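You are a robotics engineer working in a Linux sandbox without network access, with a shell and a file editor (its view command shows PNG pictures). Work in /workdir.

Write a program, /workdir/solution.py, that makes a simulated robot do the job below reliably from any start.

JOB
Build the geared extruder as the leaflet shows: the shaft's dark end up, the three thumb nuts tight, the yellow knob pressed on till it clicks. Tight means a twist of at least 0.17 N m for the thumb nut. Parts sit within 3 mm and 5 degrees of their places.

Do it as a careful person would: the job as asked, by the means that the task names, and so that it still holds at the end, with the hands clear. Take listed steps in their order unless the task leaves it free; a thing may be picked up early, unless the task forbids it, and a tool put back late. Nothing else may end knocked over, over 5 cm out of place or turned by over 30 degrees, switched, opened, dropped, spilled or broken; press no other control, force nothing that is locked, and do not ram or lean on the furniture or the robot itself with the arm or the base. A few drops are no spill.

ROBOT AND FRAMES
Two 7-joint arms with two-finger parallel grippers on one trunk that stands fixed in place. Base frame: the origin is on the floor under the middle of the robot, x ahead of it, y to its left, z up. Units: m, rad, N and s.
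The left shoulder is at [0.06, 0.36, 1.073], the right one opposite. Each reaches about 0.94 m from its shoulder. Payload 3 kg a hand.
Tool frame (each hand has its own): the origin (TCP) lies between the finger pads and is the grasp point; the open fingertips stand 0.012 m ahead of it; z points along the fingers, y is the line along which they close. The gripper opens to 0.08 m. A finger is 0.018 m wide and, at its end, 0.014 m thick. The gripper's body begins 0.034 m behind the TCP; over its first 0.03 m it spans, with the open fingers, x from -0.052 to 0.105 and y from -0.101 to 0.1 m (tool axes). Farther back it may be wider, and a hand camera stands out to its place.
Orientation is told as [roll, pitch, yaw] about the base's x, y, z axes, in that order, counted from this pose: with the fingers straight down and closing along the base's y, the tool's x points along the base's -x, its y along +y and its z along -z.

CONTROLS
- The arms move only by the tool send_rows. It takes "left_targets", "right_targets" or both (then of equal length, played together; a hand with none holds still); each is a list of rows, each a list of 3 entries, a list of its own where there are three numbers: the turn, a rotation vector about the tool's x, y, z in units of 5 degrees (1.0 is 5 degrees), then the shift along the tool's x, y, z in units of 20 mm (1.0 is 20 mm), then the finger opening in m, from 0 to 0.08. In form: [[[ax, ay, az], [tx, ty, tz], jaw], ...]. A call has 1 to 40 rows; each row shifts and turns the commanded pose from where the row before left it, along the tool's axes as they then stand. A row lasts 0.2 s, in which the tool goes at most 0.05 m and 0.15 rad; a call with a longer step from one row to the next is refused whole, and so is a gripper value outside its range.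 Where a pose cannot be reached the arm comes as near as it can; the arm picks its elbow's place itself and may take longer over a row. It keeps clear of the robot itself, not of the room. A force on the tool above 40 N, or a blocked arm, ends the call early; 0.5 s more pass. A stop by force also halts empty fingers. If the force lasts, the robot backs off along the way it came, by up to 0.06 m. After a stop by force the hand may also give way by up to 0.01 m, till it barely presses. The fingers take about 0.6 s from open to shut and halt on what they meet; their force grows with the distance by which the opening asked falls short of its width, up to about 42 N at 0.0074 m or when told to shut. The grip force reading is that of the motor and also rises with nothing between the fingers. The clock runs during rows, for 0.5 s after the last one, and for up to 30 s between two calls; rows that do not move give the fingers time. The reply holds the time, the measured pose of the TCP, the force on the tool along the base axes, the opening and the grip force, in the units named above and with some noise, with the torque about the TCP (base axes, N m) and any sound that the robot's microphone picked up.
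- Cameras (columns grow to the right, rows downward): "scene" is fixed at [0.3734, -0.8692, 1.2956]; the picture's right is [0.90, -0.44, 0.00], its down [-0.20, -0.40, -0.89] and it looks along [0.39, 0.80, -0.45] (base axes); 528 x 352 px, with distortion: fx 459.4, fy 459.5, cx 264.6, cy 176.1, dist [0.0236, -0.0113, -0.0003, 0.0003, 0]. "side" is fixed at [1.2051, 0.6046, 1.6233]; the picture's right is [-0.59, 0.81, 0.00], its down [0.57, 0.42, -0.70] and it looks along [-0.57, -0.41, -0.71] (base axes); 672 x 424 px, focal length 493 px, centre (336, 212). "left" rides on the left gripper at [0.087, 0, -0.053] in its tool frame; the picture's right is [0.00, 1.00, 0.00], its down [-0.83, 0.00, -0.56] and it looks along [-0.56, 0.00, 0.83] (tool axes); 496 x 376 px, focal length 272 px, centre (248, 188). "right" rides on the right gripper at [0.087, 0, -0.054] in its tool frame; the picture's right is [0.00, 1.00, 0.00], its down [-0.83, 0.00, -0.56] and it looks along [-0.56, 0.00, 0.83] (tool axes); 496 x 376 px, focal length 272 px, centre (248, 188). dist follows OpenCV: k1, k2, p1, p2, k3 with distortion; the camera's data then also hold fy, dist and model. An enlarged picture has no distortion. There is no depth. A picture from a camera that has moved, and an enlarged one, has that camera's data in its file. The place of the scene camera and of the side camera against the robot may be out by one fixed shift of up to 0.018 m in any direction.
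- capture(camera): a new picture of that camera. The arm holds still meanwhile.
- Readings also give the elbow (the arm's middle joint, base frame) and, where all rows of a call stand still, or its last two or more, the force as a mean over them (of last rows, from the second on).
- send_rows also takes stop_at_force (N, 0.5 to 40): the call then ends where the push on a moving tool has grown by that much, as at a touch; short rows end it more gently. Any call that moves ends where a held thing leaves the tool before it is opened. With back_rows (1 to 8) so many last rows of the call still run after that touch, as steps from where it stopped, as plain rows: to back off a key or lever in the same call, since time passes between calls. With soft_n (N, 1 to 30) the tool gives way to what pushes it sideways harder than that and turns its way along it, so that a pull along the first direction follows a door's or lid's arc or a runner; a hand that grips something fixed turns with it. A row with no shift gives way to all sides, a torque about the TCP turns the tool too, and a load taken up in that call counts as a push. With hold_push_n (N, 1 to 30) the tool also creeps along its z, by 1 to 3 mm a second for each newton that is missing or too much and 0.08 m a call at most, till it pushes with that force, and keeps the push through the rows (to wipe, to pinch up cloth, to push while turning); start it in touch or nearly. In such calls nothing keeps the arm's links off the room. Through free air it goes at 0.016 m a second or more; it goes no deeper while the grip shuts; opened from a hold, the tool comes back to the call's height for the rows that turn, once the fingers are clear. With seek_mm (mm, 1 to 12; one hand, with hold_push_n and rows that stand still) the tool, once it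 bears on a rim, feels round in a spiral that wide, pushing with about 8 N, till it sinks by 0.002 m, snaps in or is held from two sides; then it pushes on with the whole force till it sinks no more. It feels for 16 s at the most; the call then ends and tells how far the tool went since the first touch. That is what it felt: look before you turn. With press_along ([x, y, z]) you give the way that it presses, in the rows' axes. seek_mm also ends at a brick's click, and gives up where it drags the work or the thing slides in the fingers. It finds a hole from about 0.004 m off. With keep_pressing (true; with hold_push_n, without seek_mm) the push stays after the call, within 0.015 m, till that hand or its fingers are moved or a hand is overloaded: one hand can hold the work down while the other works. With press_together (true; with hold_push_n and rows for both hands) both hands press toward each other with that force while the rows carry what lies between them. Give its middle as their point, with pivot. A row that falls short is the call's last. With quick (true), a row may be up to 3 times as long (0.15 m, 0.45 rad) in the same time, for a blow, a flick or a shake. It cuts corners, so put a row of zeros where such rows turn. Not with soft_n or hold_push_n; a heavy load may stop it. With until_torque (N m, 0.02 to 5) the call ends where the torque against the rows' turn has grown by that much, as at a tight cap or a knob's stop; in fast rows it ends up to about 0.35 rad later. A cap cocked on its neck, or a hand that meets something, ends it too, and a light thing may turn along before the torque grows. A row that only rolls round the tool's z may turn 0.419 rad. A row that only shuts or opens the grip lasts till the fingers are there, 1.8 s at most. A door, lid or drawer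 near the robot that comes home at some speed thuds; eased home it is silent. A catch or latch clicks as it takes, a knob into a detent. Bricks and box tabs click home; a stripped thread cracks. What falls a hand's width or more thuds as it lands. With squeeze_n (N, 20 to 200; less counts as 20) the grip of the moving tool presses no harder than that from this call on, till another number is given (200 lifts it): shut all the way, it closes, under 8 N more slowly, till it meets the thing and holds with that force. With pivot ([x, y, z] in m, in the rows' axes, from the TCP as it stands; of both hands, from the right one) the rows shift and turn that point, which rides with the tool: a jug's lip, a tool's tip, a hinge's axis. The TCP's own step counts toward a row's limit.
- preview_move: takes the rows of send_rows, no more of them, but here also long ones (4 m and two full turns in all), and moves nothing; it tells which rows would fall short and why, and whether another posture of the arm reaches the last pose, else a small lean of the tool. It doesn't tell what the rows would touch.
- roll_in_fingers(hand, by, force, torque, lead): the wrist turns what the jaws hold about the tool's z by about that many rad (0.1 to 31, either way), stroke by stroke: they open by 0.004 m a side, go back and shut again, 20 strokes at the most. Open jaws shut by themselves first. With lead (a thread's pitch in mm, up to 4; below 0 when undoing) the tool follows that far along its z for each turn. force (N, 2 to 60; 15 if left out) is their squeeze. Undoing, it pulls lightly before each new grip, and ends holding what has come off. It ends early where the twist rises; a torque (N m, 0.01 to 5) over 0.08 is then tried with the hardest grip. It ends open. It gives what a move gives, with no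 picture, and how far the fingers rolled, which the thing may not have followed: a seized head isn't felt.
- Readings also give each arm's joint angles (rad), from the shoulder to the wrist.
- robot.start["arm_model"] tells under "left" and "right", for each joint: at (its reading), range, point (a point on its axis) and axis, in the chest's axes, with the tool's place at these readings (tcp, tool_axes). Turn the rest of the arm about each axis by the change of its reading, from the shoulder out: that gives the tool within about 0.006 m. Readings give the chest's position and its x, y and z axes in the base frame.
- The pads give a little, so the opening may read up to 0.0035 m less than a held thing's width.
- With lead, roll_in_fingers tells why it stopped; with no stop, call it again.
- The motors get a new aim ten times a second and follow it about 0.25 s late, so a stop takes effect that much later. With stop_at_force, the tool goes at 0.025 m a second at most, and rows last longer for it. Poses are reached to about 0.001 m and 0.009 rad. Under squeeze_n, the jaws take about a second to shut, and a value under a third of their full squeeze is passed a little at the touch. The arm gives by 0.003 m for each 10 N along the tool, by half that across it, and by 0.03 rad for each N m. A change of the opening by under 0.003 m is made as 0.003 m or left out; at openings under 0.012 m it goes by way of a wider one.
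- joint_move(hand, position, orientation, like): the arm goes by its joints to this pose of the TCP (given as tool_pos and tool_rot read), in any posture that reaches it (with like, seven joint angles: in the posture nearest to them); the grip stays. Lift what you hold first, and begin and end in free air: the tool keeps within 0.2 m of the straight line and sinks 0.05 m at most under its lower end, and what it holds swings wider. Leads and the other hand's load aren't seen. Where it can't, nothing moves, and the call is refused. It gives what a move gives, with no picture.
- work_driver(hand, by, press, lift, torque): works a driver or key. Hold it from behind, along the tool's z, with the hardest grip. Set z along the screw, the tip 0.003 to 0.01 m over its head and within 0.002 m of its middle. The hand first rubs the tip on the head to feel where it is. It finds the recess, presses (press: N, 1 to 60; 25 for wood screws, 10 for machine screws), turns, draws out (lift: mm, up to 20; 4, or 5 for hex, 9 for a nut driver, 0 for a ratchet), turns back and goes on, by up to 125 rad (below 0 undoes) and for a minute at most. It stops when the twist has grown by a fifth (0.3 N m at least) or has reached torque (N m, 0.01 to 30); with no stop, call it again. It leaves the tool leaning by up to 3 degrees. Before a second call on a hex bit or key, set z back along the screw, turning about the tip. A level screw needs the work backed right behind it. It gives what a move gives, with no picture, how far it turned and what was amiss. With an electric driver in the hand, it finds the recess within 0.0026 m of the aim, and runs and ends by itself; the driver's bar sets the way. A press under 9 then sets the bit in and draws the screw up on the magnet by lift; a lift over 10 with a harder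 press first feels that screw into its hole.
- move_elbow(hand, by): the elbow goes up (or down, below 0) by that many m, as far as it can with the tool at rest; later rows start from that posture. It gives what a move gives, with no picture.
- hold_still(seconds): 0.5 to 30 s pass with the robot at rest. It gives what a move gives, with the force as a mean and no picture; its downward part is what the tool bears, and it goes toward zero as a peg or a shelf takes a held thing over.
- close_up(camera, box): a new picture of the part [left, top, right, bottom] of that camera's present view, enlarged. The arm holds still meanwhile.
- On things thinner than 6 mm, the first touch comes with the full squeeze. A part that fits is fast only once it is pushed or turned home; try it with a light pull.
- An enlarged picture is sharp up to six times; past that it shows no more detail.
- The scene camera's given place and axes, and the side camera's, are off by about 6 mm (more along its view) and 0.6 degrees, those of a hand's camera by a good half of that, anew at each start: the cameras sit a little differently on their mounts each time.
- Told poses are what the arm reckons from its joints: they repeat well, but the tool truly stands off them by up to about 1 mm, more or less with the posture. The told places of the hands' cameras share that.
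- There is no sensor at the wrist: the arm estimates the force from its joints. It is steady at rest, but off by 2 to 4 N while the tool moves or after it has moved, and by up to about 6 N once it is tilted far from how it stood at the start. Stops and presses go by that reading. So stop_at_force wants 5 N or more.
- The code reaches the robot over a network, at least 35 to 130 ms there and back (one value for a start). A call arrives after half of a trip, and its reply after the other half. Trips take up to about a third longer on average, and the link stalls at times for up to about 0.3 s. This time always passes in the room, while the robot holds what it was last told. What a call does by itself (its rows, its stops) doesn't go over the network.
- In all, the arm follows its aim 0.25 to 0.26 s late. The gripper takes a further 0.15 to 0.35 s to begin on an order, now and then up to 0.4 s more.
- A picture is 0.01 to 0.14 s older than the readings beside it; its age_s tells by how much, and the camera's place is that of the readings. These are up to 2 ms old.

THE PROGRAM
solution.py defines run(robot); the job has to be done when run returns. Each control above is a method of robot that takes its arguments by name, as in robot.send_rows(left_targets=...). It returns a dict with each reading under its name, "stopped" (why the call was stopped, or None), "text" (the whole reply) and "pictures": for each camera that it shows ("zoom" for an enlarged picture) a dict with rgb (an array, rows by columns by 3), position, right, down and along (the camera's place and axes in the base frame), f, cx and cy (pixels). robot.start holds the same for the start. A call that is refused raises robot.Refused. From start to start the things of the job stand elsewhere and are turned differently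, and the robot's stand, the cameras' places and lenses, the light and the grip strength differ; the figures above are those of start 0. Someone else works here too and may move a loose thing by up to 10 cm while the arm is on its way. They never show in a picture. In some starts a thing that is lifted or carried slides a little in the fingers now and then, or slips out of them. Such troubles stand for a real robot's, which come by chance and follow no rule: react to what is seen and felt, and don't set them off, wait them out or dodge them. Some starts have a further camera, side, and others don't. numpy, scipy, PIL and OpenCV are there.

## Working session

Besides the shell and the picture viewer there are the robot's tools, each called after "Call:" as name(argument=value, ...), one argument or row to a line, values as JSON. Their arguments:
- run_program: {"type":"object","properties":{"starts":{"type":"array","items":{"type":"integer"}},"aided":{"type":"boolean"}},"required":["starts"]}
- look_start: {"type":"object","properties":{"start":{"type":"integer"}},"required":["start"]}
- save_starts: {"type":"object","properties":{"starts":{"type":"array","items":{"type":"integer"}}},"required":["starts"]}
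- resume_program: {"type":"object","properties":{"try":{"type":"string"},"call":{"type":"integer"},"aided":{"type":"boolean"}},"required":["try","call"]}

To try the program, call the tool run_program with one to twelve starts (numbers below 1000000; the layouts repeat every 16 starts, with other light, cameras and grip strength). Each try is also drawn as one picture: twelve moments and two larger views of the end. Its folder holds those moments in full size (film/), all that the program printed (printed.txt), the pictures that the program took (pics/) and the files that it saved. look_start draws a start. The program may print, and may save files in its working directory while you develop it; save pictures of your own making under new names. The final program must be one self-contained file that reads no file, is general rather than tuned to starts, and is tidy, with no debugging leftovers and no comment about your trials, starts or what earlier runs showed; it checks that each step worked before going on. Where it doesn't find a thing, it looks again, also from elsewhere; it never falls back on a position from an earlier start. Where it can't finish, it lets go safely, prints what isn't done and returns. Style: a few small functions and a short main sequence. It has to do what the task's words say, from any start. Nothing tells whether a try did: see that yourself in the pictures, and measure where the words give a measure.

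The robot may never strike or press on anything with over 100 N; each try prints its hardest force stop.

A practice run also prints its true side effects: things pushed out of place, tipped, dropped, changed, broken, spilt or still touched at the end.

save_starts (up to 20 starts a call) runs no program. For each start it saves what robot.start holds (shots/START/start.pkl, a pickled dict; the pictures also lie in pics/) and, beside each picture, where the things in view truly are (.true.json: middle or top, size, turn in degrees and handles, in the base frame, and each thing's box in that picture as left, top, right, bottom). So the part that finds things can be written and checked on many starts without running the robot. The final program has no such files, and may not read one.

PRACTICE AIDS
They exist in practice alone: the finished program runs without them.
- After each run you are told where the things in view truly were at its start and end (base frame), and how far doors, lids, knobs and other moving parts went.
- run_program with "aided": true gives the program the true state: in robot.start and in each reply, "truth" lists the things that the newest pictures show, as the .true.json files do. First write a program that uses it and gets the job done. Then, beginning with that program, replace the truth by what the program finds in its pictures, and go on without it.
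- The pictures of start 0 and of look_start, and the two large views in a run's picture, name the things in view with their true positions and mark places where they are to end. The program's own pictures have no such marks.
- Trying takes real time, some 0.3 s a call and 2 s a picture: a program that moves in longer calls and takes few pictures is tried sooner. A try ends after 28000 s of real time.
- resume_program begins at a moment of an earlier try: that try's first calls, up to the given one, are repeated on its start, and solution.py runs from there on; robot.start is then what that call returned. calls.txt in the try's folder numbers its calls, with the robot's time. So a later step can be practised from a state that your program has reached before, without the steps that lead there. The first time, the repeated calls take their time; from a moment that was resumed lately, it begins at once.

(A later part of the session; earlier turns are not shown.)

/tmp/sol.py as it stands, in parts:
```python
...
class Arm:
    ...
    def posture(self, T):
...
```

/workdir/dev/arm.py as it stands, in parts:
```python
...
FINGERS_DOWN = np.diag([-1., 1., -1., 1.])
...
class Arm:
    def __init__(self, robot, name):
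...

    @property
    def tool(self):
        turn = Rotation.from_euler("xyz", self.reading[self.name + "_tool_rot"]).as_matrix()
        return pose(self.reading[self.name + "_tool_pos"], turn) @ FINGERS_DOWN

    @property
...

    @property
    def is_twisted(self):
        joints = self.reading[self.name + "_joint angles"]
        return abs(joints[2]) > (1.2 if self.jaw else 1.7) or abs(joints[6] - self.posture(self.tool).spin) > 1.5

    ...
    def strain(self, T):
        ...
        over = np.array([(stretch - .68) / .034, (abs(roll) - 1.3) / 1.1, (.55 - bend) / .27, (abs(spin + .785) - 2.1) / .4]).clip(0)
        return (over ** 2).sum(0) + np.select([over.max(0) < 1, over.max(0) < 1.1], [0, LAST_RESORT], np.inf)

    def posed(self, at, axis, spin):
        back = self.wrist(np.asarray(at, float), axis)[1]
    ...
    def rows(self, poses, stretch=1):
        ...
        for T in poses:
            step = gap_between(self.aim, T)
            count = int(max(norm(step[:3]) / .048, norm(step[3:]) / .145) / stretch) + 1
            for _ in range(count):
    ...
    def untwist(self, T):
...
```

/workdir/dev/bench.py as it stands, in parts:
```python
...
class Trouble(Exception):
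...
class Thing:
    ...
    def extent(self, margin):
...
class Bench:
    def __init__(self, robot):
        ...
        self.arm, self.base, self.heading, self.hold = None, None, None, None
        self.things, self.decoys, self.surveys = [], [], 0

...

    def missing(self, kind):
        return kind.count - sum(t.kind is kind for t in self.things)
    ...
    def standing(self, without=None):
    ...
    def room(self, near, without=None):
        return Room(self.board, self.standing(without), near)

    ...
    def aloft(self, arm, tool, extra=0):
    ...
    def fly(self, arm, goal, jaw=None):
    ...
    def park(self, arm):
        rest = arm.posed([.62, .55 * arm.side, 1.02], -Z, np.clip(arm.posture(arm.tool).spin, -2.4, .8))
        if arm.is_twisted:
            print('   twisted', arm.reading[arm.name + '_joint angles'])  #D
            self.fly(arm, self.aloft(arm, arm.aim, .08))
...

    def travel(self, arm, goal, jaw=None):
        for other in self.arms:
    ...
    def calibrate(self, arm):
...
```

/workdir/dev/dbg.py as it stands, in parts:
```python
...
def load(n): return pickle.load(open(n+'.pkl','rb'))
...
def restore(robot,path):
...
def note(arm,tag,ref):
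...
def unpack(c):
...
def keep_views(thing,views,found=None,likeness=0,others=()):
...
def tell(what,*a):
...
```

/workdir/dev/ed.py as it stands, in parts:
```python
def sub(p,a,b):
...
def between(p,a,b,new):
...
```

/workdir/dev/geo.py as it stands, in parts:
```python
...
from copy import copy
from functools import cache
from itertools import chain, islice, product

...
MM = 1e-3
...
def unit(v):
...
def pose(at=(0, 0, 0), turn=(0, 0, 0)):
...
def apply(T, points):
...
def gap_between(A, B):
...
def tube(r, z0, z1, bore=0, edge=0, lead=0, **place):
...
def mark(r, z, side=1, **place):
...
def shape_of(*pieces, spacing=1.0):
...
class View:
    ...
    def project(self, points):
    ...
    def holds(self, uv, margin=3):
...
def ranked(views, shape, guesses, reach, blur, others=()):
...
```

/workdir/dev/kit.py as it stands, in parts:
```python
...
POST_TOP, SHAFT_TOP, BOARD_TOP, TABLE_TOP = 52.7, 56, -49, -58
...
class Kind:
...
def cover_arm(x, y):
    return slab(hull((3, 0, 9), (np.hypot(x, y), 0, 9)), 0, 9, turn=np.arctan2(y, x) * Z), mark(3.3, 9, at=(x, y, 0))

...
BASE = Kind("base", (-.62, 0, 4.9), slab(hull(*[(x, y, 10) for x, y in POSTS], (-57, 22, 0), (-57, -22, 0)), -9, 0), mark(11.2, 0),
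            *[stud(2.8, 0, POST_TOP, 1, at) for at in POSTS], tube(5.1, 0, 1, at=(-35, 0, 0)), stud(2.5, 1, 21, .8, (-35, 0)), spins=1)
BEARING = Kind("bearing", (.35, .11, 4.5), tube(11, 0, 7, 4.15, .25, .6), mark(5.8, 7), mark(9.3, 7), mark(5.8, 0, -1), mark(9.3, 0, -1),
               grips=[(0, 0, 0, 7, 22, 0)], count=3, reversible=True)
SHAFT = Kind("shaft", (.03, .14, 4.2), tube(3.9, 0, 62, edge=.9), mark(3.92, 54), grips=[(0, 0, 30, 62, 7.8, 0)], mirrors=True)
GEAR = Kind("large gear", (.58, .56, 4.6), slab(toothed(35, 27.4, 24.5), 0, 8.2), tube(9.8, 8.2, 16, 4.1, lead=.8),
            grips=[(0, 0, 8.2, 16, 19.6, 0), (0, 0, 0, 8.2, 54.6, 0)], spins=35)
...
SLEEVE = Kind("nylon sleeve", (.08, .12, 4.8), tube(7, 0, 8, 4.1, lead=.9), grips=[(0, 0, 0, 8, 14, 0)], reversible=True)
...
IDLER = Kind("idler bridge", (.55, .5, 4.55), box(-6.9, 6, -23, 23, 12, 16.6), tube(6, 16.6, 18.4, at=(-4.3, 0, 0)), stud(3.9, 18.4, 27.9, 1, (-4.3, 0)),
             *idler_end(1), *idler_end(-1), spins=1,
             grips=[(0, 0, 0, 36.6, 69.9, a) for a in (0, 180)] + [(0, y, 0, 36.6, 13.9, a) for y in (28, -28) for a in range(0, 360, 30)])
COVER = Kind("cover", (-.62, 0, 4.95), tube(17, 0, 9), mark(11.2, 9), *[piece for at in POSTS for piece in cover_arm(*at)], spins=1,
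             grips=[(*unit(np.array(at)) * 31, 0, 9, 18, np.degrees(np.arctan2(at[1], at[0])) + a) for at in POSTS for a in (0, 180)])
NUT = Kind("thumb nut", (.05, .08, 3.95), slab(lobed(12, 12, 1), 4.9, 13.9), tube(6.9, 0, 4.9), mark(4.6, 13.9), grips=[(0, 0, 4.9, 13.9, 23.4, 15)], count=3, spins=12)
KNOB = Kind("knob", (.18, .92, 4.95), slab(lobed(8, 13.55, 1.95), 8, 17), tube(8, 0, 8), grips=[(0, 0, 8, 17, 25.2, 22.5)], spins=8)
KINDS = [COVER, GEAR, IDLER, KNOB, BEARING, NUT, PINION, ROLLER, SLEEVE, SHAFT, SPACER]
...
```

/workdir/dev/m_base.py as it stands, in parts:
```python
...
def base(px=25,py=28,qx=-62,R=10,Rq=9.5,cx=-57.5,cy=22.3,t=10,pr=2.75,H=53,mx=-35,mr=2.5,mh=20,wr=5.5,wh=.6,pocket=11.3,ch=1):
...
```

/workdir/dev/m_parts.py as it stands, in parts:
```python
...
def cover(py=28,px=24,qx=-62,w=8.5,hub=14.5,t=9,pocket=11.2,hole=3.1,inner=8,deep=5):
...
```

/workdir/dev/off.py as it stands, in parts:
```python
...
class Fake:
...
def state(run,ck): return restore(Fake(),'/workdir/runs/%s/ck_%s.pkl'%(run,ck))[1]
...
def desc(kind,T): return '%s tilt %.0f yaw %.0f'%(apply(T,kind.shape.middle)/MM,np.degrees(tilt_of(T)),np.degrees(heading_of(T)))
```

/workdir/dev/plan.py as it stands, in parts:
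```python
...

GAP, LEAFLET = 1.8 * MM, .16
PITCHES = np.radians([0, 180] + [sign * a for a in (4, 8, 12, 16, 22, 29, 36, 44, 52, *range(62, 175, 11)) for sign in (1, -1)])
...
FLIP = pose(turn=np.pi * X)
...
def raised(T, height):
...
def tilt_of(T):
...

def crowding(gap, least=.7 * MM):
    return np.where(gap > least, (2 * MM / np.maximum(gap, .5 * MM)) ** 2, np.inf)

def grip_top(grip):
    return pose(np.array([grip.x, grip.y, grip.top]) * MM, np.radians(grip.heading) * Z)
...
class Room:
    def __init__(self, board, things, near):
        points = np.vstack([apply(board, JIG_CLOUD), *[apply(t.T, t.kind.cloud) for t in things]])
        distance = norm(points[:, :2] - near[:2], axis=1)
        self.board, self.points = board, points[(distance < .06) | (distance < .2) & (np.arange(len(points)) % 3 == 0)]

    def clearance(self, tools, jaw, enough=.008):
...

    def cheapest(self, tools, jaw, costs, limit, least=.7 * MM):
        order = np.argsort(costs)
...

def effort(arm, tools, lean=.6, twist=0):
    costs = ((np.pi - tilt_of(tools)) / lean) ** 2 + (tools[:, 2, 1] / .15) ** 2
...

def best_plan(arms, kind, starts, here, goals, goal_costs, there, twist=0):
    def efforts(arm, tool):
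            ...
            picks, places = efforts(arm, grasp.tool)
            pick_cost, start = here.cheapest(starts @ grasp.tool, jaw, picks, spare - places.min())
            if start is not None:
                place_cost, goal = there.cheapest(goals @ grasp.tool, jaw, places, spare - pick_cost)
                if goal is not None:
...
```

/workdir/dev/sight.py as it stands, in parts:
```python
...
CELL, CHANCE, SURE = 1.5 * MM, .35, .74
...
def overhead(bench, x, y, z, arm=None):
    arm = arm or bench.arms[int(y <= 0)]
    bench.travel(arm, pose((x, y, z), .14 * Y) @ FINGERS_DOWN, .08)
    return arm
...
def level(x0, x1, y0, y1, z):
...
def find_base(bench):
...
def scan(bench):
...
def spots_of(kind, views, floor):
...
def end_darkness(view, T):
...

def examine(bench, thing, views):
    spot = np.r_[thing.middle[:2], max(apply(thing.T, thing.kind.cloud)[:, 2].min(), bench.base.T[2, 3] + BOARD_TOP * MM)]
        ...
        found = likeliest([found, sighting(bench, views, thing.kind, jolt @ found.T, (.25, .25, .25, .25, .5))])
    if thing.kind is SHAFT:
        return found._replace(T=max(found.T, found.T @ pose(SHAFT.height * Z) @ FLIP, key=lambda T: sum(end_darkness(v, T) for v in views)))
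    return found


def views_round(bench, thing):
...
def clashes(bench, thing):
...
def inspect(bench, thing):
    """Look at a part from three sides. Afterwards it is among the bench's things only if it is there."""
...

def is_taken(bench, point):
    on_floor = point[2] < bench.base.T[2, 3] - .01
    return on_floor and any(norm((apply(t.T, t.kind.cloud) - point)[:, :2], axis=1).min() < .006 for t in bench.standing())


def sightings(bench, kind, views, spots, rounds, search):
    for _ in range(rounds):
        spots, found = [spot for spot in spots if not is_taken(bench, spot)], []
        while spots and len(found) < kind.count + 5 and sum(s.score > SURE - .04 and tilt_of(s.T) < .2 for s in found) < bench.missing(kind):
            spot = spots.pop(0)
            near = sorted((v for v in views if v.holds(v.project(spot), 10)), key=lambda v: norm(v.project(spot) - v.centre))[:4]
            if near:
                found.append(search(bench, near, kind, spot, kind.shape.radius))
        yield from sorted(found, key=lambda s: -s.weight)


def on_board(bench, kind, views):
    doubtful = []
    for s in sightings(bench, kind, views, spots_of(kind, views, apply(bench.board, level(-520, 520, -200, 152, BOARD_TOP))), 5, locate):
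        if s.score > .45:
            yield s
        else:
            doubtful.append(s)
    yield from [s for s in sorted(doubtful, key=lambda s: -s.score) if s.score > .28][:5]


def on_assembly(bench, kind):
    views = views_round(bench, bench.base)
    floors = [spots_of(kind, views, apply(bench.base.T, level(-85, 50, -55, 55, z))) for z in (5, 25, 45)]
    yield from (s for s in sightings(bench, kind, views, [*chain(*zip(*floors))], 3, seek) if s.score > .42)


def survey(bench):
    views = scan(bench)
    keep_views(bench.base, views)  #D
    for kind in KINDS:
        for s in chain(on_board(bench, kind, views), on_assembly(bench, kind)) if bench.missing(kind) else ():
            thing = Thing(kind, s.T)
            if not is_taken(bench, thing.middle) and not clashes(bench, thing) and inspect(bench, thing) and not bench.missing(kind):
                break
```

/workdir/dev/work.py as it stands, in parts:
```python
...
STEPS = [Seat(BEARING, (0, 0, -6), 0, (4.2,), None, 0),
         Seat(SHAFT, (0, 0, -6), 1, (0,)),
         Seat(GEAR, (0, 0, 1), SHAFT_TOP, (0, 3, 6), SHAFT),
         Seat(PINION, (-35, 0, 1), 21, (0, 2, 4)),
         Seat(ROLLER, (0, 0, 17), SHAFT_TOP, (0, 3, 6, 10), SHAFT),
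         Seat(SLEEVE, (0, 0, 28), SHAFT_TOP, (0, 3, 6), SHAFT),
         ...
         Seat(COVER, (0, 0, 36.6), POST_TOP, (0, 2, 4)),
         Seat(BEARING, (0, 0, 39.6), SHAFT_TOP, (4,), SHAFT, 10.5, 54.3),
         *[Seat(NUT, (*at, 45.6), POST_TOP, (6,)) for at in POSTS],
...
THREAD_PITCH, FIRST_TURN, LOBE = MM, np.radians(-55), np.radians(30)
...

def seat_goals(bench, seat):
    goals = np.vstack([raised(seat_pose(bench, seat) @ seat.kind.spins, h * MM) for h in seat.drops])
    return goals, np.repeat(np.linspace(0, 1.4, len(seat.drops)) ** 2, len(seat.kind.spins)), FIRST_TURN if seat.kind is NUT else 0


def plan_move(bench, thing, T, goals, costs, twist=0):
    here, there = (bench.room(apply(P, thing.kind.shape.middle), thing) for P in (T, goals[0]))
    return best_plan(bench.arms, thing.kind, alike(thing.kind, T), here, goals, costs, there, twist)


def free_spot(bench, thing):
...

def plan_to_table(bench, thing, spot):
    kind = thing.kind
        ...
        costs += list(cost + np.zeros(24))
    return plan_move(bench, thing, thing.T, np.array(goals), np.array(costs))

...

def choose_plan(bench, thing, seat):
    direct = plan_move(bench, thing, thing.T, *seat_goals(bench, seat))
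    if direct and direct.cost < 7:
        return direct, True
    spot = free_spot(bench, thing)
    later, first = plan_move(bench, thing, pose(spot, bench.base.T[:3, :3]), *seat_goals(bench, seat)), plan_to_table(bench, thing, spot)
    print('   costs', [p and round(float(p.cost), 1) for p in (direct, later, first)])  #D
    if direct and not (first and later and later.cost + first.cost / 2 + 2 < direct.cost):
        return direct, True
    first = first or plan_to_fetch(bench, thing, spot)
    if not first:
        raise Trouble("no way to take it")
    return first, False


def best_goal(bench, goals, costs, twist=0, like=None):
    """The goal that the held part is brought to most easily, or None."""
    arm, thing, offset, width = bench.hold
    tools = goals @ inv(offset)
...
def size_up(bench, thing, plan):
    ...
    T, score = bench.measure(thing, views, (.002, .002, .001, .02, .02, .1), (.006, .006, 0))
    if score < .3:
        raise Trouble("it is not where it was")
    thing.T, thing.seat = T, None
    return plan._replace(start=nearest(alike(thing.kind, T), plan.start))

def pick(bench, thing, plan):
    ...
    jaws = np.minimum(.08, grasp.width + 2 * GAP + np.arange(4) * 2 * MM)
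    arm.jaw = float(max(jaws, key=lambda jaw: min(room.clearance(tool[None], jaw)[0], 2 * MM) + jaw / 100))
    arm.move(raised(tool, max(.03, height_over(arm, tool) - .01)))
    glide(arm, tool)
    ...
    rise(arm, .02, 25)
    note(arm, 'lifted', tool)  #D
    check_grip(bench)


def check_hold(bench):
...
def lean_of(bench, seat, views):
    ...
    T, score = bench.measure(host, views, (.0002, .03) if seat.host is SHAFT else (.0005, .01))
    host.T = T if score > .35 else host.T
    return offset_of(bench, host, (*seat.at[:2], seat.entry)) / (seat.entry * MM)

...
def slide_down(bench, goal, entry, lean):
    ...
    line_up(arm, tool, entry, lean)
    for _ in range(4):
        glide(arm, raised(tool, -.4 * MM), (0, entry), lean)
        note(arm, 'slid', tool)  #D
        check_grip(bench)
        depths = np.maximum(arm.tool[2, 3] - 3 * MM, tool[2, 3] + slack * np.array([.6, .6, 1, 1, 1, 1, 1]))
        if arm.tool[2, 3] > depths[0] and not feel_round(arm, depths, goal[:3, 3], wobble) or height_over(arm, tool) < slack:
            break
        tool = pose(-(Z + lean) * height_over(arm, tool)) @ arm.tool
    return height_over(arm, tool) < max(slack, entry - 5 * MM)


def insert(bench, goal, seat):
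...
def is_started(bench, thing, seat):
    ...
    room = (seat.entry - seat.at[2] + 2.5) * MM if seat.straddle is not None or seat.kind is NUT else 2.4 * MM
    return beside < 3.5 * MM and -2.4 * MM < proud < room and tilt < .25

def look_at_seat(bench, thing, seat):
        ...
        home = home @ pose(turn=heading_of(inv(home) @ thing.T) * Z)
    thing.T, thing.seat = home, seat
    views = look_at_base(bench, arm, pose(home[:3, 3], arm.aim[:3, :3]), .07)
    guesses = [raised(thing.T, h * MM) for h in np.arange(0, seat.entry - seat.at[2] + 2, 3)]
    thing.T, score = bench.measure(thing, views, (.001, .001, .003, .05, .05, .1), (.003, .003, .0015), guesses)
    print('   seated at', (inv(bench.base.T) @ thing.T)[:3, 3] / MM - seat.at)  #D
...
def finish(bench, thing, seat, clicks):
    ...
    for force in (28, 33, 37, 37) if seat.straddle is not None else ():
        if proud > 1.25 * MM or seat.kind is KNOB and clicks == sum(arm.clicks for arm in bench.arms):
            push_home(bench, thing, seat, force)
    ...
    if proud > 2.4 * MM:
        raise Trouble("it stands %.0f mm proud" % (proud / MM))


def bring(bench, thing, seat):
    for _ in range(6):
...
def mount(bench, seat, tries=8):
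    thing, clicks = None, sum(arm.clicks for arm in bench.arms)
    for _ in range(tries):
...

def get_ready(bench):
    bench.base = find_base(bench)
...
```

```bash
cd /workdir/dev; cat > t_str.py <<'E'
from off import *
for run in sorted(glob.glob('/workdir/runs/04[01]_*')):
    o=[]
    for f in sorted(glob.glob(run+'/ck_*.pkl')):
        b=restore(Fake(),f)[1]; a=b.arm; q=a.reading[a.name+'_joint angles']
        d=np.sqrt(UPPER_ARM**2+FOREARM**2+2*UPPER_ARM*FOREARM*np.cos(q[3]-.467)); s=a.posture(a.tool).stretch
        if s>.68: o.append('%.0f%+.1f(%.1f)'%(s/MM,(d-s)/MM,q[2]))
    print(run[-8:],' '.join(o[:8]))
for s in range(6):
    st=pickle.load(open('/workdir/shots/%d/start.pkl'%s,'rb')); print(st['chest position'],st['arm_model']['left']['point'][:2],st['arm_model']['right']['point'][0])
E
python3 t_str.py; grep -h "says" ../runs/04[01]*/log.txt | sed 's/call [0-9]*//; s/row [0-9]*//g; s/short by.*//' | sort | uniq -c | sort -rn | head -20 | cut -c1-200
```

```text
start103 708+0.4(0.3) 696-1.0(0.5) 703+1.8(0.6) 691+2.3(0.7) 688+3.8(0.8) 692-0.0(-0.1) 697+0.4(0.2) 699+2.4(0.6)
start104 687+0.8(0.3) 681+0.3(0.2) 707+1.4(0.5) 695-0.1(0.3) 699+1.2(-0.2) 708+0.6(-0.1) 687+0.8(0.4) 701+1.9(-0.3)
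start108 706+0.0(0.3) 697-1.1(0.4) 699-0.0(0.3) 687-0.4(0.2) 688+1.1(0.4) 703+0.3(-0.4) 696+0.2(0.2) 696+0.1(0.2)
_start82 686+1.2(0.4) 681-0.0(0.3) 682+0.4(0.2) 710+0.5(0.4) 692+0.1(0.3) 699+0.6(-0.2) 708-0.2(0.0) 680+0.2(0.5)
_start85 705+0.4(0.3) 698-0.6(0.5) 700+0.1(0.1) 688+0.7(0.3) 701+0.0(-0.0) 698+0.2(0.1) 702+0.2(-0.1) 697-0.0(-0.1)
_start86 709+0.2(0.3) 696+0.1(0.1) 698+1.8(0.5) 697+0.1(0.2) 697+0.1(-0.0) 696-0.0(0.1)
_start90 704+0.9(0.4) 697+0.6(0.4) 703+0.3(0.0) 703+0.3(0.3) 688+0.1(-0.2) 690+0.2(-0.1) 690+0.3(-0.1) 690+0.3(0.2)
_start91 703+0.8(0.4) 688-0.3(0.4) 704+0.6(0.4) 692-0.4(0.3) 686+1.7(-0.6) 690+0.5(-0.2) 691+0.3(-0.1) 693-1.0(0.2)
_start93 710+0.3(0.1) 687+1.7(0.4) 688+0.4(-0.1) 690+0.4(0.2) 688+0.4(-0.1) 688+0.4(-0.1)
_start95 688+0.7(0.3) 688+0.6(0.2) 683+0.2(0.1) 698+0.4(0.3) 702-0.1(0.4) 699+1.0(-0.2) 688+1.2(0.4) 689+0.5(0.4)
_start97 688+0.7(0.3) 681+0.4(0.5) 688+2.1(0.6) 709+1.1(0.6) 686-0.0(0.4) 688+0.4(0.1) 699+1.2(-0.3) 693-0.1(-0.0)
_start99 696+0.4(0.1) 719-0.1(0.1) 689+0.4(0.0) 685-0.1(-0.3) 683+0.2(-0.1) 683+0.1(-0.1) 683+0.1(0.2) 683+1.9(0.4)
1_start0 710+0.1(0.4) 697+0.0(-0.1) 708+0.4(0.2) 698+0.0(-0.1)
1_start1 689+0.5(0.3) 701+0.4(-0.2) 693-1.0(0.1) 687+0.9(0.4)
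_start10 703+0.9(0.4) 696+1.2(0.6) 697+1.0(0.3) 693+0.5(0.2) 695-0.2(0.5) 691+0.3(-0.1) 690+1.1(0.4) 699+1.4(0.5)
_start12 708+0.3(0.3) 696+0.3(-0.2) 696+1.0(0.4)
_start13 711+0.5(0.1) 688+1.4(0.4) 689-0.0(-0.2) 692-0.4(0.0) 688+1.3(0.4) 688+0.4(0.1) 711+0.3(0.2)
_start14 708+0.3(0.4) 686+3.6(0.7) 701+0.8(-0.5) 696+0.7(-0.2) 699+0.2(0.1)
_start15 686+0.7(0.3) 689-0.1(0.1) 699+1.0(-0.2) 688+0.7(0.4) 696+1.7(0.4) 701+1.3(-0.3) 702+1.6(-0.3) 687-0.1(0.1)
1_start2 687+1.1(0.4)
1_start4 687+0.9(0.3) 684+0.5(0.2) 705+0.4(0.3) 694-0.2(0.1) 697+1.2(-0.3) 694-0.2(-0.1) 700+2.9(-0.4) 698+3.1(-0.5)
1_start7 710+0.2(0.4) 710+0.6(0.4) 698+0.6(0.2) 706-0.1(0.0) 698+0.5(0.3) 699+2.4(0.6) 698+0.4(0.2) 692+0.5(0.4)
1_start8 
1_start9 707+0.5(0.4) 697-0.9(0.4) 682-0.1(0.4) 697-0.2(0.3) 689+1.2(0.4) 699+0.5(0.2) 702+0.2(-0.1) 696+0.3(0.1)
[0.0001, -0.0, 1.073] [[0.06, 0.36, 0.0], [0.06, 0.36, 0.0]] [0.06, -0.36, 0.0]
[-0.0001, 0.0002, 1.0729] [[0.06, 0.36, 0.0], [0.06, 0.36, 0.0]] [0.06, -0.36, 0.0]
[0.0001, -0.0, 1.073] [[0.06, 0.36, 0.0], [0.06, 0.36, 0.0]] [0.06, -0.36, 0.0]
[-0.0001, 0.0001, 1.0729] [[0.06, 0.36, 0.0], [0.06, 0.36, 0.0]] [0.06, -0.36, 0.0]
[0.0001, -0.0001, 1.0729] [[0.06, 0.36, 0.0], [0.06, 0.36, 0.0]] [0.06, -0.36, 0.0]
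[0.0001, 0.0, 1.0731] [[0.06, 0.36, 0.0], [0.06, 0.36, 0.0]] [0.06, -0.36, 0.0]
     60     [ says: left hand out of reach, approached as far as the arm can:  (: the arm is stretched; 
     35     [ says: right hand out of reach, approached as far as the arm can:  (: the arm is stretched; 
     16     [ says: heard: thud]
     11     [ says: heard: snap]
      7     [ says: right hand out of reach, approached as far as the arm can:  (: joint 4 at its end (1 is at the shoulder); 
      1     [ says: left hand out of reach, approached as far as the arm can:  (: the arm would meet the other arm; 
      1     [ says: heard: thud, thud]
```

```bash
cd /workdir/runs; python3 - <<'E'
import glob,re,collections
D=collections.defaultdict(list); S=collections.defaultdict(list); B=collections.defaultdict(list); P=collections.defaultdict(list)
for f in sorted(glob.glob('04[01]*/log.txt')):
    L=[l for l in open(f).read().splitlines() if '[call' not in l]; k=-1
    for i,l in enumerate(L):
        if l.startswith('== checkpoint'): k=int(l.split()[2])
        sc=lambda x:float(re.search(r'score (\S+)',x)[1])
        if l.startswith('   in hand') and '_base' not in L[i-2] and L[i-2].split()[0][4:]!=L[i-1].split()[0][4:]: D[k].append(sc(L[i-2]))
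        if l.startswith('   seated'): S[k].append(sc(L[i-1]))
        if '_base score' in l and 'start86' not in f: B[k].append(sc(l))
        if ' direct ' in l or ' staging ' in l: P[k].append(sc(L[i+1]))
for n,X in (('host',D),('seated',S),('base',B),('pick',P)):
    print(n)
    for k in sorted(X): print('  ',k,len(X[k]),sorted(X[k])[:6],sorted(X[k])[len(X[k])//2])
E
```

```text
host
   2 20 [0.62, 0.65, 0.67, 0.7, 0.71, 0.71] 0.76
   4 20 [0.63, 0.65, 0.68, 0.69, 0.71, 0.72] 0.77
   5 16 [0.65, 0.67, 0.68, 0.68, 0.69, 0.69] 0.73
   8 15 [0.63, 0.65, 0.66, 0.66, 0.67, 0.68] 0.71
   10 18 [0.15, 0.47, 0.55, 0.56, 0.58, 0.6] 0.71
   14 12 [0.27, 0.62, 0.63, 0.68, 0.68, 0.7] 0.73
seated
   0 46 [0.61, 0.67, 0.69, 0.72, 0.73, 0.74] 0.82
   1 22 [0.66, 0.68, 0.71, 0.71, 0.71, 0.73] 0.8
   2 22 [0.57, 0.59, 0.59, 0.59, 0.6, 0.6] 0.65
   3 21 [0.64, 0.65, 0.66, 0.67, 0.67, 0.67] 0.73
   4 20 [0.59, 0.6, 0.6, 0.6, 0.6, 0.61] 0.64
   5 18 [0.61, 0.61, 0.61, 0.62, 0.62, 0.63] 0.67
   6 18 [0.59, 0.63, 0.66, 0.66, 0.66, 0.67] 0.7
   7 16 [0.62, 0.63, 0.65, 0.66, 0.68, 0.69] 0.72
   8 31 [0.62, 0.63, 0.64, 0.65, 0.66, 0.66] 0.74
   9 15 [0.67, 0.71, 0.75, 0.75, 0.76, 0.82] 0.85
   10 102 [0.32, 0.36, 0.53, 0.57, 0.64, 0.65] 0.71
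   11 26 [0.59, 0.59, 0.61, 0.62, 0.62, 0.62] 0.66
   12 26 [0.51, 0.56, 0.56, 0.56, 0.57, 0.58] 0.62
   13 26 [0.57, 0.58, 0.58, 0.58, 0.59, 0.59] 0.63
   14 16 [0.64, 0.65, 0.65, 0.67, 0.69, 0.7] 0.75
base
   -1 253 [0.61, 0.62, 0.64, 0.65, 0.67, 0.67] 0.82
   0 90 [0.72, 0.72, 0.74, 0.74, 0.75, 0.75] 0.83
   1 47 [0.74, 0.75, 0.77, 0.78, 0.78, 0.79] 0.85
   2 42 [0.74, 0.75, 0.75, 0.76, 0.76, 0.76] 0.82
   3 49 [0.71, 0.73, 0.73, 0.73, 0.73, 0.74] 0.81
   4 43 [0.75, 0.75, 0.75, 0.76, 0.76, 0.76] 0.8
   5 44 [0.74, 0.75, 0.75, 0.75, 0.76, 0.76] 0.84
   6 34 [0.64, 0.66, 0.7, 0.71, 0.71, 0.73] 0.79
   7 34 [0.56, 0.59, 0.6, 0.61, 0.63, 0.63] 0.73
   8 72 [0.57, 0.59, 0.61, 0.62, 0.63, 0.63] 0.68
   9 36 [0.62, 0.62, 0.62, 0.62, 0.63, 0.64] 0.68
   10 210 [0.48, 0.49, 0.51, 0.53, 0.53, 0.54] 0.74
   11 197 [0.57, 0.57, 0.57, 0.57, 0.58, 0.58] 0.7
   12 130 [0.58, 0.59, 0.6, 0.6, 0.61, 0.61] 0.75
   13 151 [0.64, 0.64, 0.64, 0.66, 0.67, 0.68] 0.77
   14 39 [0.64, 0.65, 0.67, 0.67, 0.68, 0.68] 0.72
pick
   0 24 [0.48, 0.52, 0.53, 0.53, 0.53, 0.54] 0.63
   1 24 [0.47, 0.5, 0.53, 0.57, 0.6, 0.63] 0.78
   2 22 [0.4, 0.45, 0.45, 0.46, 0.48, 0.48] 0.53
   3 36 [0.36, 0.36, 0.38, 0.38, 0.39, 0.4] 0.53
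   4 25 [0.32, 0.34, 0.4, 0.4, 0.41, 0.42] 0.46
   5 23 [0.4, 0.4, 0.41, 0.42, 0.42, 0.43] 0.49
   6 18 [0.41, 0.43, 0.43, 0.45, 0.47, 0.49] 0.58
   7 19 [0.46, 0.49, 0.49, 0.49, 0.57, 0.61] 0.65
   8 72 [0.43, 0.44, 0.44, 0.44, 0.45, 0.45] 0.6
   9 23 [0.63, 0.64, 0.65, 0.7, 0.71, 0.73] 0.82
   10 23 [0.51, 0.52, 0.53, 0.53, 0.54, 0.54] 0.68
   11 17 [0.41, 0.42, 0.43, 0.49, 0.49, 0.52] 0.54
   12 16 [0.49, 0.5, 0.54, 0.55, 0.55, 0.56] 0.59
   13 16 [0.42, 0.43, 0.47, 0.5, 0.51, 0.51] 0.57
   14 20 [0.5, 0.56, 0.59, 0.64, 0.65, 0.66] 0.7
```

```bash
cd /workdir/runs; grep -h -B1 "it is not where it was" 03*/log.txt 04*/log.txt | grep score | cut -c1-60; cd /workdir/dev; python3 - <<'E'
from ed import *
# reach
sub('arm.py',"over.max(0) < 1.1]","over.max(0) < 1.05]")
sub('arm.py',"    def posed(self, at, axis, spin):",'''    def within_reach(self, T, stretch=.716):
        """The pose drawn back so far that it does not pull the elbow straight."""
        return pose(min(0, stretch - self.posture(T).stretch) * unit((T[:3, 3] - self.shoulder) * (1, 1, 0))) @ T

    def posed(self, at, axis, spin):''')
sub('arm.py',"            step = gap_between(self.aim, T)\n","            step = gap_between(self.aim, self.within_reach(T))\n")
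sub('arm.py',"return abs(joints[2]) > (1.2 if self.jaw else 1.7) or abs","return abs(joints[2]) > (1.2 if self.jaw else 1.7) or joints[3] < .46 or abs")
sub('sight.py',"bench.travel(arm, pose((x, y, z), .14 * Y) @ FINGERS_DOWN, .08)","bench.travel(arm, arm.within_reach(pose((x, y, z), .14 * Y) @ FINGERS_DOWN, .708), .08)")
between('bench.py',"        if arm.is_twisted:\n            print","    def travel(",'''        for _ in range(4):
            if arm.is_twisted:
                print('   twisted', arm.reading[arm.name + '_joint angles'])  #D
                self.fly(arm, self.aloft(arm, arm.aim, .08))
                arm.untwist(rest)
            if arm.side * arm.tool[1, 3] > .5 and arm.tool[0, 3] < .65:
                return
            self.fly(arm, rest)
        raise Trouble("the %s arm does not get out of the way" % arm.name)

''')
# way out, last resort, shunned grasps
sub('plan.py',"    def __init__(self, board, things, near):","    def __init__(self, board, things, near, shunned):")
sub('plan.py',"        self.board, self.points = board, points[","        self.board, self.shunned = board, shunned\n        self.points = points[")
between('plan.py',"    def cheapest(","def effort(",'''    def way_out(self, tool, jaw):
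        return self.clearance(np.array([raised(tool, h) for h in np.arange(0, .085, .004)]), jaw).min()

    def cheapest(self, tools, jaw, costs, limit, least=LEAST_GAP):
        costs = costs + sum(6 * (norm((tools - T)[:, :3] * (1, 1, 1, 20), axis=(1, 2)) < .6) for T in self.shunned)
        order = np.argsort(costs)
        best, choice = limit, None
        for k in np.array_split(order, len(order) // 12 + 1):
            k = k[costs[k] < best]
            total = costs[k] + crowding(self.clearance(tools[k], jaw), least) if len(k) else []
            for j in np.argsort(total):
                if total[j] < best and self.way_out(tools[k[j]], jaw) > least:
                    best, choice = total[j], k[j]
        return best, choice


''')
between('plan.py',"def crowding(","def grip_top",'''def crowding(gap, least=LEAST_GAP):
    return np.where(gap > least, (2 * MM / np.maximum(gap, LEAST_GAP)) ** 2 + 10 * np.maximum(LEAST_GAP - gap, 0) / MM, np.inf)


''')
sub('plan.py',"GAP, LEAFLET = 1.8 * MM, .16","GAP, LEAST_GAP, LEAFLET = 1.8 * MM, .7 * MM, .16")
sub('plan.py',"there, twist=0):","there, twist=0, gap=LEAST_GAP):")
sub('plan.py',"picks, spare - places.min())","picks, spare - places.min(), max(gap, 0))")
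sub('plan.py',"places, spare - pick_cost)","places, spare - pick_cost, gap)")
sub('bench.py',"self.things, self.decoys, self.surveys = [], [], 0","self.things, self.decoys, self.shunned, self.surveys = [], [], [], 0")
sub('bench.py',"Room(self.board, self.standing(without), near)","Room(self.board, self.standing(without), near, self.shunned)")
sub('work.py',"def plan_move(bench, thing, T, goals, costs, twist=0):","def plan_move(bench, thing, T, gap, goals, costs, twist=0):")
sub('work.py',"here, goals, costs, there, twist)","here, goals, costs, there, twist, gap)")
sub('work.py',"def plan_to_table(bench, thing, spot):","def plan_to_table(bench, thing, spot, gap):")
sub('work.py',"plan_move(bench, thing, thing.T, np.array(goals)","plan_move(bench, thing, thing.T, gap, np.array(goals)")
between('work.py',"def choose_plan(","def best_goal(",'''def choose_plan(bench, thing, seat):
    """A plan, and whether it leads straight to the seat or only to a better start on the table."""
    spot, goals = free_spot(bench, thing), seat_goals(bench, seat)
    for gap in (LEAST_GAP, .1 * MM, -.6 * MM):
        direct = plan_move(bench, thing, thing.T, gap, *goals)
        if direct and direct.cost < 7:
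            return direct, True
        later = plan_move(bench, thing, pose(spot, bench.base.T[:3, :3]), gap, *goals)
        first = later and (plan_to_table(bench, thing, spot, gap) or not direct and plan_to_fetch(bench, thing, spot))
        print('   costs', [p and round(float(p.cost), 1) for p in (direct, later, first)])  #D
        if first and not (direct and direct.cost < later.cost + first.cost / 2 + 2):
            return first, False
        if direct:
            return direct, True
    raise Trouble("no way to take it")


''')
between('work.py',"def seat_goals(","def plan_move(",'''def seat_goals(bench, seat):
    """The poses in which a part may be let go at its seat, their costs, and the turn that follows."""
    homes = seat_pose(bench, seat) @ seat.kind.spins
    foot, tips = homes[0, :3, 3], (0, .035, .07) if seat.kind is BEARING and not seat.tight else (0,)
    goals = np.vstack([pose(foot + h * MM * Z, -tip * Y) @ pose(-foot) @ homes for h in seat.drops for tip in tips])
    costs = [drop ** 2 + 70 * tip for drop in np.linspace(0, 1.4, len(seat.drops)) for tip in tips]
    return goals, np.repeat(costs, len(homes)), FIRST_TURN if seat.kind is NUT else 0


''')
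sub('work.py',"min(room.clearance(tool[None], jaw)[0], 2 * MM) + jaw / 100))\n","min(room.way_out(tool, jaw), 2 * MM) + jaw / 100))\n    bench.shunned.append(tool)\n")
sub('work.py',"    note(arm, 'lifted', tool)  #D\n    check_grip(bench)\n","    note(arm, 'lifted', tool)  #D\n    check_grip(bench)\n    bench.shunned.pop()\n")
sub('work.py','''    if score < .3:
        raise Trouble("it is not where it was")''','''    if score < .27:
        raise Trouble("it is not where it was")''')
sub('work.py',"    host.T = T if score > .35 else host.T\n",'''    if score < .3:
        raise Trouble("the %s is not in its place" % host.kind.name)
    host.T = T
''')
# cover bearing
sub('work.py',"SHAFT_TOP, (4,), SHAFT, 10.5, 54.3)","SHAFT_TOP, (8.5,), SHAFT, 10.5, 54.8)")
sub('work.py',"-2.4 * MM < proud < room and tilt < .25","-2.4 * MM < proud < room and tilt < (.6 if seat.tight else .25)")
sub('work.py','''    thing.T, thing.seat = home, seat
''','''    believed, thing.T, thing.seat = inv(home) @ thing.T, home, seat
''')
sub('work.py',"    guesses = [raised(thing.T, h * MM) for h in np.arange(0, seat.entry - seat.at[2] + 2, 3)]\n","    guesses = [thing.T @ believed] + [raised(thing.T, h * MM) for h in np.arange(0, seat.entry - seat.at[2] + 2, 3)]\n")
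sub('work.py','''        raise Trouble("it stands %.0f mm proud" % (proud / MM))
''','''        raise Trouble("it stands %.0f mm proud" % (proud / MM))
    if seat.kind is KNOB and bench.clicks == clicks:
        raise Trouble("it has not clicked")
''')
sub('work.py',"clicks == sum(arm.clicks for arm in bench.arms):","bench.clicks == clicks:")
sub('work.py',"None, sum(arm.clicks for arm in bench.arms)","None, bench.clicks")
sub('bench.py',"    def missing(self, kind):",'''    @property
    def clicks(self):
        return sum(arm.clicks for arm in self.arms)

    def missing(self, kind):''')
between('work.py',"def get_ready(",None,'''def get_ready(bench, tries=3):
    for _ in range(tries):
        try:
            bench.base = find_base(bench)
            for arm in bench.arms[::-1]:
                bench.calibrate(arm)
            bench.heading = bench.base.T[:3, :3]
            return survey(bench)
        except Trouble as trouble:
            print("Looking round: %s." % trouble)
    raise Trouble("the kit could not be made out")
''')
# kit
sub('kit.py',"mark(3.3, 9, at=(x, y, 0))","mark(3.3, 9, at=(x, y, 0)), mark(3.3, 0, -1, at=(x, y, 0))")
sub('kit.py',"tube(17, 0, 9), mark(11.2, 9),","tube(17, 0, 9), mark(11.2, 9), mark(6.2, 0, -1),")
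sub('kit.py',"grips=[(0, 0, 30, 62, 7.8, 0)]","grips=[(0, 0, 30, 62, 7.8, 0), (0, 0, 0, 32, 7.8, 0)]")
# sight
sub('sight.py','''    if thing.kind is SHAFT:
        return found._replace(T=max(found.T, found.T @ pose(SHAFT.height * Z) @ FLIP, key=lambda T: sum(end_darkness(v, T) for v in views)))
    return found
''','''    return found._replace(T=right_way_round(views, thing.kind, found.T))
''')
sub('sight.py',"def examine(",'''def right_way_round(views, kind, T):
    """The shaft and the cover have the same outline either way up: the dark end and the pocket tell."""
    both = T, T @ pose(kind.height * Z) @ FLIP
    if kind is SHAFT:
        return max(both, key=lambda T: sum(end_darkness(view, T) for view in views))
    if kind is COVER:
        return max(both, key=lambda T: ranked(views, COVER_HUB, [T], (.001, .001, .001), .5 * MM)[0][0])
    return T


def examine(''')
sub('kit.py','COVER = Kind("cover", (-.62, 0, 4.95), tube(17, 0, 9), mark(11.2, 9), mark(6.2, 0, -1),','HUB = tube(17, 0, 9), mark(11.2, 9), mark(6.2, 0, -1)\nCOVER_HUB = shape_of(*HUB)\nCOVER = Kind("cover", (-.62, 0, 4.95), *HUB,')
between('sight.py',"def is_taken(",None,'''def is_taken(bench, point):
    return any(norm((apply(t.T, t.kind.cloud) - point)[:, :2], axis=1).min() < .006 for t in bench.standing())


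def sightings(bench, kind, views, spots, rounds, search):
    for _ in range(rounds):
        found = []
        for spot in spots:
            near = sorted((v for v in views if v.holds(v.project(spot), 10)), key=lambda v: norm(v.project(spot) - v.centre))[:4]
            if near:
                found.append(search(bench, near, kind, spot, kind.shape.radius))
            if len(found) == kind.count + 5 or sum(s.score > SURE - .04 and tilt_of(s.T) < .2 for s in found) == bench.missing(kind):
                break
        yield from sorted(found, key=lambda s: -s.weight)


def in_the_open(bench, kind, views):
    spots, doubtful = spots_of(kind, views, apply(bench.board, level(-520, 520, -200, 152, BOARD_TOP))), []
    for s in sightings(bench, kind, views, (spot for spot in spots if not is_taken(bench, spot)), 5, locate):
        if is_taken(bench, apply(s.T, kind.shape.middle)):
            continue
        if s.score > .45:
            yield s
        elif s.score > .28:
            doubtful.append(s)
    yield from sorted(doubtful, key=lambda s: -s.score)[:5]


def among_others(bench, kind):
    """Sightings on, behind and under the assembly and the larger loose parts."""
    for host in [t for t in bench.standing() if t.kind in (BASE, GEAR, IDLER, COVER) and not t.seat]:
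        views, corners = views_round(bench, host), apply(inv(bench.board), host.extent(.012)) / MM
        (x0, y0, z0), (x1, y1, z1) = corners.min(0), corners.max(0)
        floors = [spots_of(kind, views, apply(bench.board, level(x0, x1, y0, y1, z))) for z in (BOARD_TOP, *np.arange(z0 + 26, z1, 19))]
        spots = (spot for spot in chain(*zip_longest(*floors)) if spot is not None)
        yield from (s for s in sightings(bench, kind, views, spots, 3 if host is bench.base else 1, seek) if s.score > .42)


def survey(bench):
    views = scan(bench)
    keep_views(bench.base, views)  #D
    for search, kind in product((partial(in_the_open, views=views), among_others), KINDS):
        for s in search(bench, kind) if bench.missing(kind) else ():
            thing = Thing(kind, s.T)
            if not clashes(bench, thing) and inspect(bench, thing) and not bench.missing(kind):
                break
''')
sub('geo.py',"from functools import cache","from functools import cache, partial")
sub('geo.py',"islice, product","islice, product, zip_longest")
E
cat > t_why.py <<'E'
from off import *
b=state('041_start13',8); seat=STEPS[8]
t=min((t for t in b.things if t.kind is BEARING and not t.seat),key=lambda t:t.T[1,3])
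tell('plan',*choose_plan(b,t,seat),b,t); t.T=seat_pose(b,seat); t.seat=seat; plan_push(b,t,seat)
for run,ck,kind,pat in (('041_start10',14,KNOB,'knob'),('041_start2',1,SHAFT,'shaft'),('041_start1',5,SLEEVE,'sleeve')):
    b=state(run,ck); t=next(t for t in b.things if t.kind is kind)
    F=[load(f[:-4])['found'] for f in sorted(glob.glob('/workdir/runs/%s/v*%s.pkl'%(run,pat)))[1:]]; print([('%.2f'%f[1],desc(kind,f[2])) for f in F]); t.T=max(F,key=lambda f:f[1])[2]
    try: tell('plan',*choose_plan(b,t,STEPS[ck]),b,t)
    except Trouble as e: print(e)
for f in sorted(glob.glob('/workdir/runs/04[01]*/v*cover.pkl')):
    c=load(f[:-4]); T=c['found'][2]; views=[unpack(p) for p in c['views']]
    if c['found'][1]>.5 and ('v01' not in f or 'start9' in f): print(f[14:],desc(COVER,T),[round(float(ranked(views,COVER_HUB,[P],(.001,)*3,.5*MM)[0][0]),1) for P in (T,T@pose(9*MM*Z)@FLIP)])
E
python3 t_why.py
```

```text
    f069_bridge score 0.03 moved [-0.01 -2.04 -0.05] turned 
    f034_bearing score 0.29 moved [1.92 0.23 0.03] turned [-
    f071_spacer score 0.30 moved [ 0.8   1.69 -0.05] turned 
    f077_spacer score 0.27 moved [ 0.17 -0.08 -0.03] turned 
    f075_sleeve score 0.25 moved [-0.11 -0.1  -0.34] turned 
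    f050_pinion score 0.00 moved [0. 0. 0.] turned [-0.  0. 
    f052_pinion score 0.00 moved [0. 0. 0.] turned [ 0. -0. 
    f056_pinion score 0.00 moved [0. 0. 0.] turned [-0.  0. 
    f063_pinion score 0.00 moved [0. 0. 0.] turned [0. 0. 0.
    f065_pinion score 0.00 moved [0. 0. 0.] turned [-0. -0. 
    f069_pinion score 0.00 moved [0. 0. 0.] turned [-0. -0. 
    f155_nut score 0.04 moved [-8.24  2.42 -0.06] turned [-0
   costs [9.0, 9.8, 2.7]
bearing direct left cost 9.0 g 3.0 tilt 0>2 lean 4>6 w22 tcp [ 6.6  0.  14.7] z 26.1 closing 143 post [0.61, 0.1, 0.68, 1.28] [0.71, -0.0, 1.07, -0.23] call 447 cpu 13
   push left cost 4.6 pitch -7 roll 0.0 stretch 0.707
[('0.85', '[ 823.64 -122.6   757.83] tilt 0 yaw -1'), ('0.82', '[ 823.63 -122.47  757.7 ] tilt 0 yaw -1'), ('0.84', '[ 824.08 -122.45  757.43] tilt 0 yaw -1'), ('0.83', '[ 823.45 -122.56  758.02] tilt 0 yaw -1'), ('0.84', '[ 823.57 -122.61  758.  ] tilt 0 yaw -1'), ('0.28', '[936.63 473.08 746.32] tilt 21 yaw -175'), ('0.85', '[ 823.71 -122.72  757.77] tilt 0 yaw -1'), ('0.86', '[ 824.43 -122.72  757.12] tilt 0 yaw -1'), ('0.84', '[ 823.77 -122.7   757.96] tilt 0 yaw -1'), ('0.85', '[ 824.04 -122.65  757.57] tilt 0 yaw -1'), ('0.85', '[ 824.27 -122.54  757.2 ] tilt 0 yaw -1'), ('0.85', '[ 823.89 -122.61  757.77] tilt 0 yaw -1'), ('0.06', '[ 722.54 -118.17  862.24] tilt 26 yaw -165'), ('0.85', '[ 823.98 -122.64  757.44] tilt 0 yaw -1')]
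knob direct right cost 6.6 g 2.5 tilt 0>0 lean 44>44 w25 tcp [ 3.3  1.4 25.2] z 48.5 closing -23 post [0.67, 1.17, 0.64, 1.26] [0.64, -1.13, 0.62, -1.38] call 1105 cpu 14
[('0.02', '[748.39  13.5  769.96] tilt 177 yaw -179'), ('0.29', '[ 699.95 -115.12  753.02] tilt 104 yaw -84'), ('0.07', '[698.68 -74.97 779.76] tilt 3 yaw -180'), ('0.29', '[657.64 158.89 739.38] tilt 90 yaw -87'), ('0.14', '[ 696.64 -114.43  781.82] tilt 1 yaw -179'), ('0.77', '[804.03 -28.25 753.37] tilt 90 yaw 141'), ('0.75', '[804.81 -28.27 752.21] tilt 90 yaw 135'), ('0.76', '[804.48 -28.26 752.71] tilt 90 yaw -45'), ('0.78', '[804.65 -28.31 752.5 ] tilt 90 yaw 135'), ('0.74', '[804.26 -28.47 753.02] tilt 90 yaw -45'), ('0.29', '[694.81 -90.39 755.32] tilt 70 yaw -135'), ('0.08', '[700.31 -88.64 775.74] tilt 3 yaw 179'), ('0.28', '[924.24 -93.59 750.21] tilt 83 yaw 177'), ('0.38', '[ 946.13 -307.92  750.92] tilt 82 yaw 104'), ('0.39', '[ 949.17 -308.05  748.7 ] tilt 85 yaw 128'), ('0.43', '[ 684.14 -118.64  769.03] tilt 77 yaw 88'), ('0.49', '[ 681.2  -112.36  772.01] tilt 104 yaw -97'), ('0.50', '[ 681.14 -111.76  771.67] tilt 105 yaw -92'), ('0.39', '[ 682.03 -101.    771.29] tilt 76 yaw -89'), ('0.44', '[ 680.28 -105.53  772.32] tilt 78 yaw 99'), ('0.05', '[ 697.82 -150.15  776.48] tilt 177 yaw 179'), ('0.18', '[ 637.63 -360.96  739.87] tilt 90 yaw 97'), ('0.32', '[ 950.4  -308.13  748.43] tilt 93 yaw 156')]
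   costs [None, 0.9, None]
   costs [None, 0.9, None]
   costs [None, 0.9, None]
no way to take it
[('0.00', '[ 794.23 -104.53  764.4 ] tilt 45 yaw 0'), ('0.74', '[886.66   5.54 754.61] tilt 0 yaw -0'), ('0.72', '[886.28   5.5  754.92] tilt 0 yaw 0'), ('0.62', '[887.71   5.48 753.82] tilt 1 yaw -1'), ('0.75', '[887.59   5.7  753.82] tilt 0 yaw -0'), ('0.55', '[745.39  24.72 752.18] tilt 0 yaw -0'), ('0.18', '[826.92 111.65 750.25] tilt 55 yaw -136'), ('0.70', '[749.66 204.42 758.58] tilt 60 yaw 171'), ('0.00', '[ 856.46 -124.33  753.7 ] tilt 0 yaw 0'), ('0.43', '[ 700.99 -110.67  752.22] tilt 52 yaw -2'), ('0.38', '[ 701.69 -102.22  744.95] tilt 0 yaw -0'), ('0.45', '[ 702.81 -101.05  749.75] tilt 54 yaw -10'), ('0.26', '[915.58 240.91 744.58] tilt 88 yaw 34'), ('0.25', '[696.36 239.38 744.78] tilt 7 yaw -0'), ('0.20', '[ 681.84 -357.87  756.75] tilt 54 yaw 16'), ('0.28', '[ 914.49 -451.02  744.26] tilt 88 yaw -101'), ('0.67', '[886.82   5.59 754.33] tilt 0 yaw -0'), ('0.73', '[888.19   5.76 753.44] tilt 0 yaw -0'), ('0.70', '[887.47   5.74 753.79] tilt 0 yaw 0'), ('0.73', '[886.92   5.64 754.39] tilt 0 yaw -0'), ('0.42', '[ 701.81 -116.38  744.76] tilt 0 yaw -0'), ('0.53', '[745.62  24.85 752.1 ] tilt 0 yaw -0'), ('0.42', '[701.16 -86.1  745.21] tilt 0 yaw -1'), ('0.45', '[699.92 -87.38 748.25] tilt 55 yaw 1'), ('0.40', '[825.64 112.44 751.9 ] tilt 56 yaw -140'), ('0.22', '[826.07 107.82 751.67] tilt 50 yaw 134'), ('0.02', '[684.29 147.82 741.57] tilt 53 yaw -1'), ('0.13', '[ 683.14 -357.86  751.48] tilt 53 yaw -2'), ('0.27', '[915.96 240.68 744.16] tilt 92 yaw 102'), ('0.28', '[ 914.97 -450.9   744.02] tilt 89 yaw -158'), ('0.27', '[ 694.31 -448.8   744.64] tilt 97 yaw -1'), ('0.00', '[ 764.59 -127.48  845.26] tilt 5 yaw -0'), ('0.74', '[886.94   5.56 754.4 ] tilt 0 yaw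 -0')]
   costs [None, 2.7, None]
   costs [None, 2.7, None]
   costs [None, 2.7, None]
no way to take it
040_start90/v013_cover.pkl [ 834.84 -274.33  763.53] tilt 0 yaw -90 [14.0, 8.8]
040_start90/v098_cover.pkl [ 831.77 -268.25  763.77] tilt 0 yaw -85 [13.9, 8.7]
040_start90/v099_cover.pkl [ 831.25 -268.31  764.16] tilt 180 yaw -85 [8.7, 13.9]
040_start90/v105_cover.pkl [ 626.1  -223.62  744.24] tilt 0 yaw -131 [13.9, 9.3]
040_start91/v013_cover.pkl [ 834.36 -274.14  763.81] tilt 0 yaw -90 [13.9, 8.2]
040_start93/v013_cover.pkl [ 835.54 -174.34  763.84] tilt 0 yaw -90 [14.0, 8.6]
040_start95/v013_cover.pkl [ 834.93 -324.45  764.09] tilt 0 yaw -90 [14.0, 8.7]
040_start95/v113_cover.pkl [ 814.63 -292.89  762.85] tilt 11 yaw -88 [14.0, 8.8]
040_start97/v013_cover.pkl [ 834.89 -324.35  763.45] tilt 0 yaw -90 [14.2, 8.8]
040_start99/v013_cover.pkl [ 834.74 -123.89  764.27] tilt 0 yaw -90 [14.2, 8.6]
041_start10/v096_cover.pkl [702.9  -59.96 753.5 ] tilt 179 yaw -128 [11.8, 6.9]
041_start10/v098_cover.pkl [646.98 -10.02 762.42] tilt 90 yaw -110 [12.8, 7.8]
041_start10/v099_cover.pkl [647.13  -9.81 762.36] tilt 90 yaw -109 [12.6, 7.7]
041_start15/v091_cover.pkl [706.26 -89.51 753.27] tilt 0 yaw -118 [6.2, 10.6]
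041_start7/v093_cover.pkl [712.71   8.82 753.19] tilt 179 yaw -122 [10.8, 6.3]
041_start7/v094_cover.pkl [712.36   8.75 753.65] tilt 0 yaw -122 [5.9, 10.0]
041_start9/v013_cover.pkl [ 834.73 -224.37  763.56] tilt 0 yaw -90 [14.1, 8.7]
```

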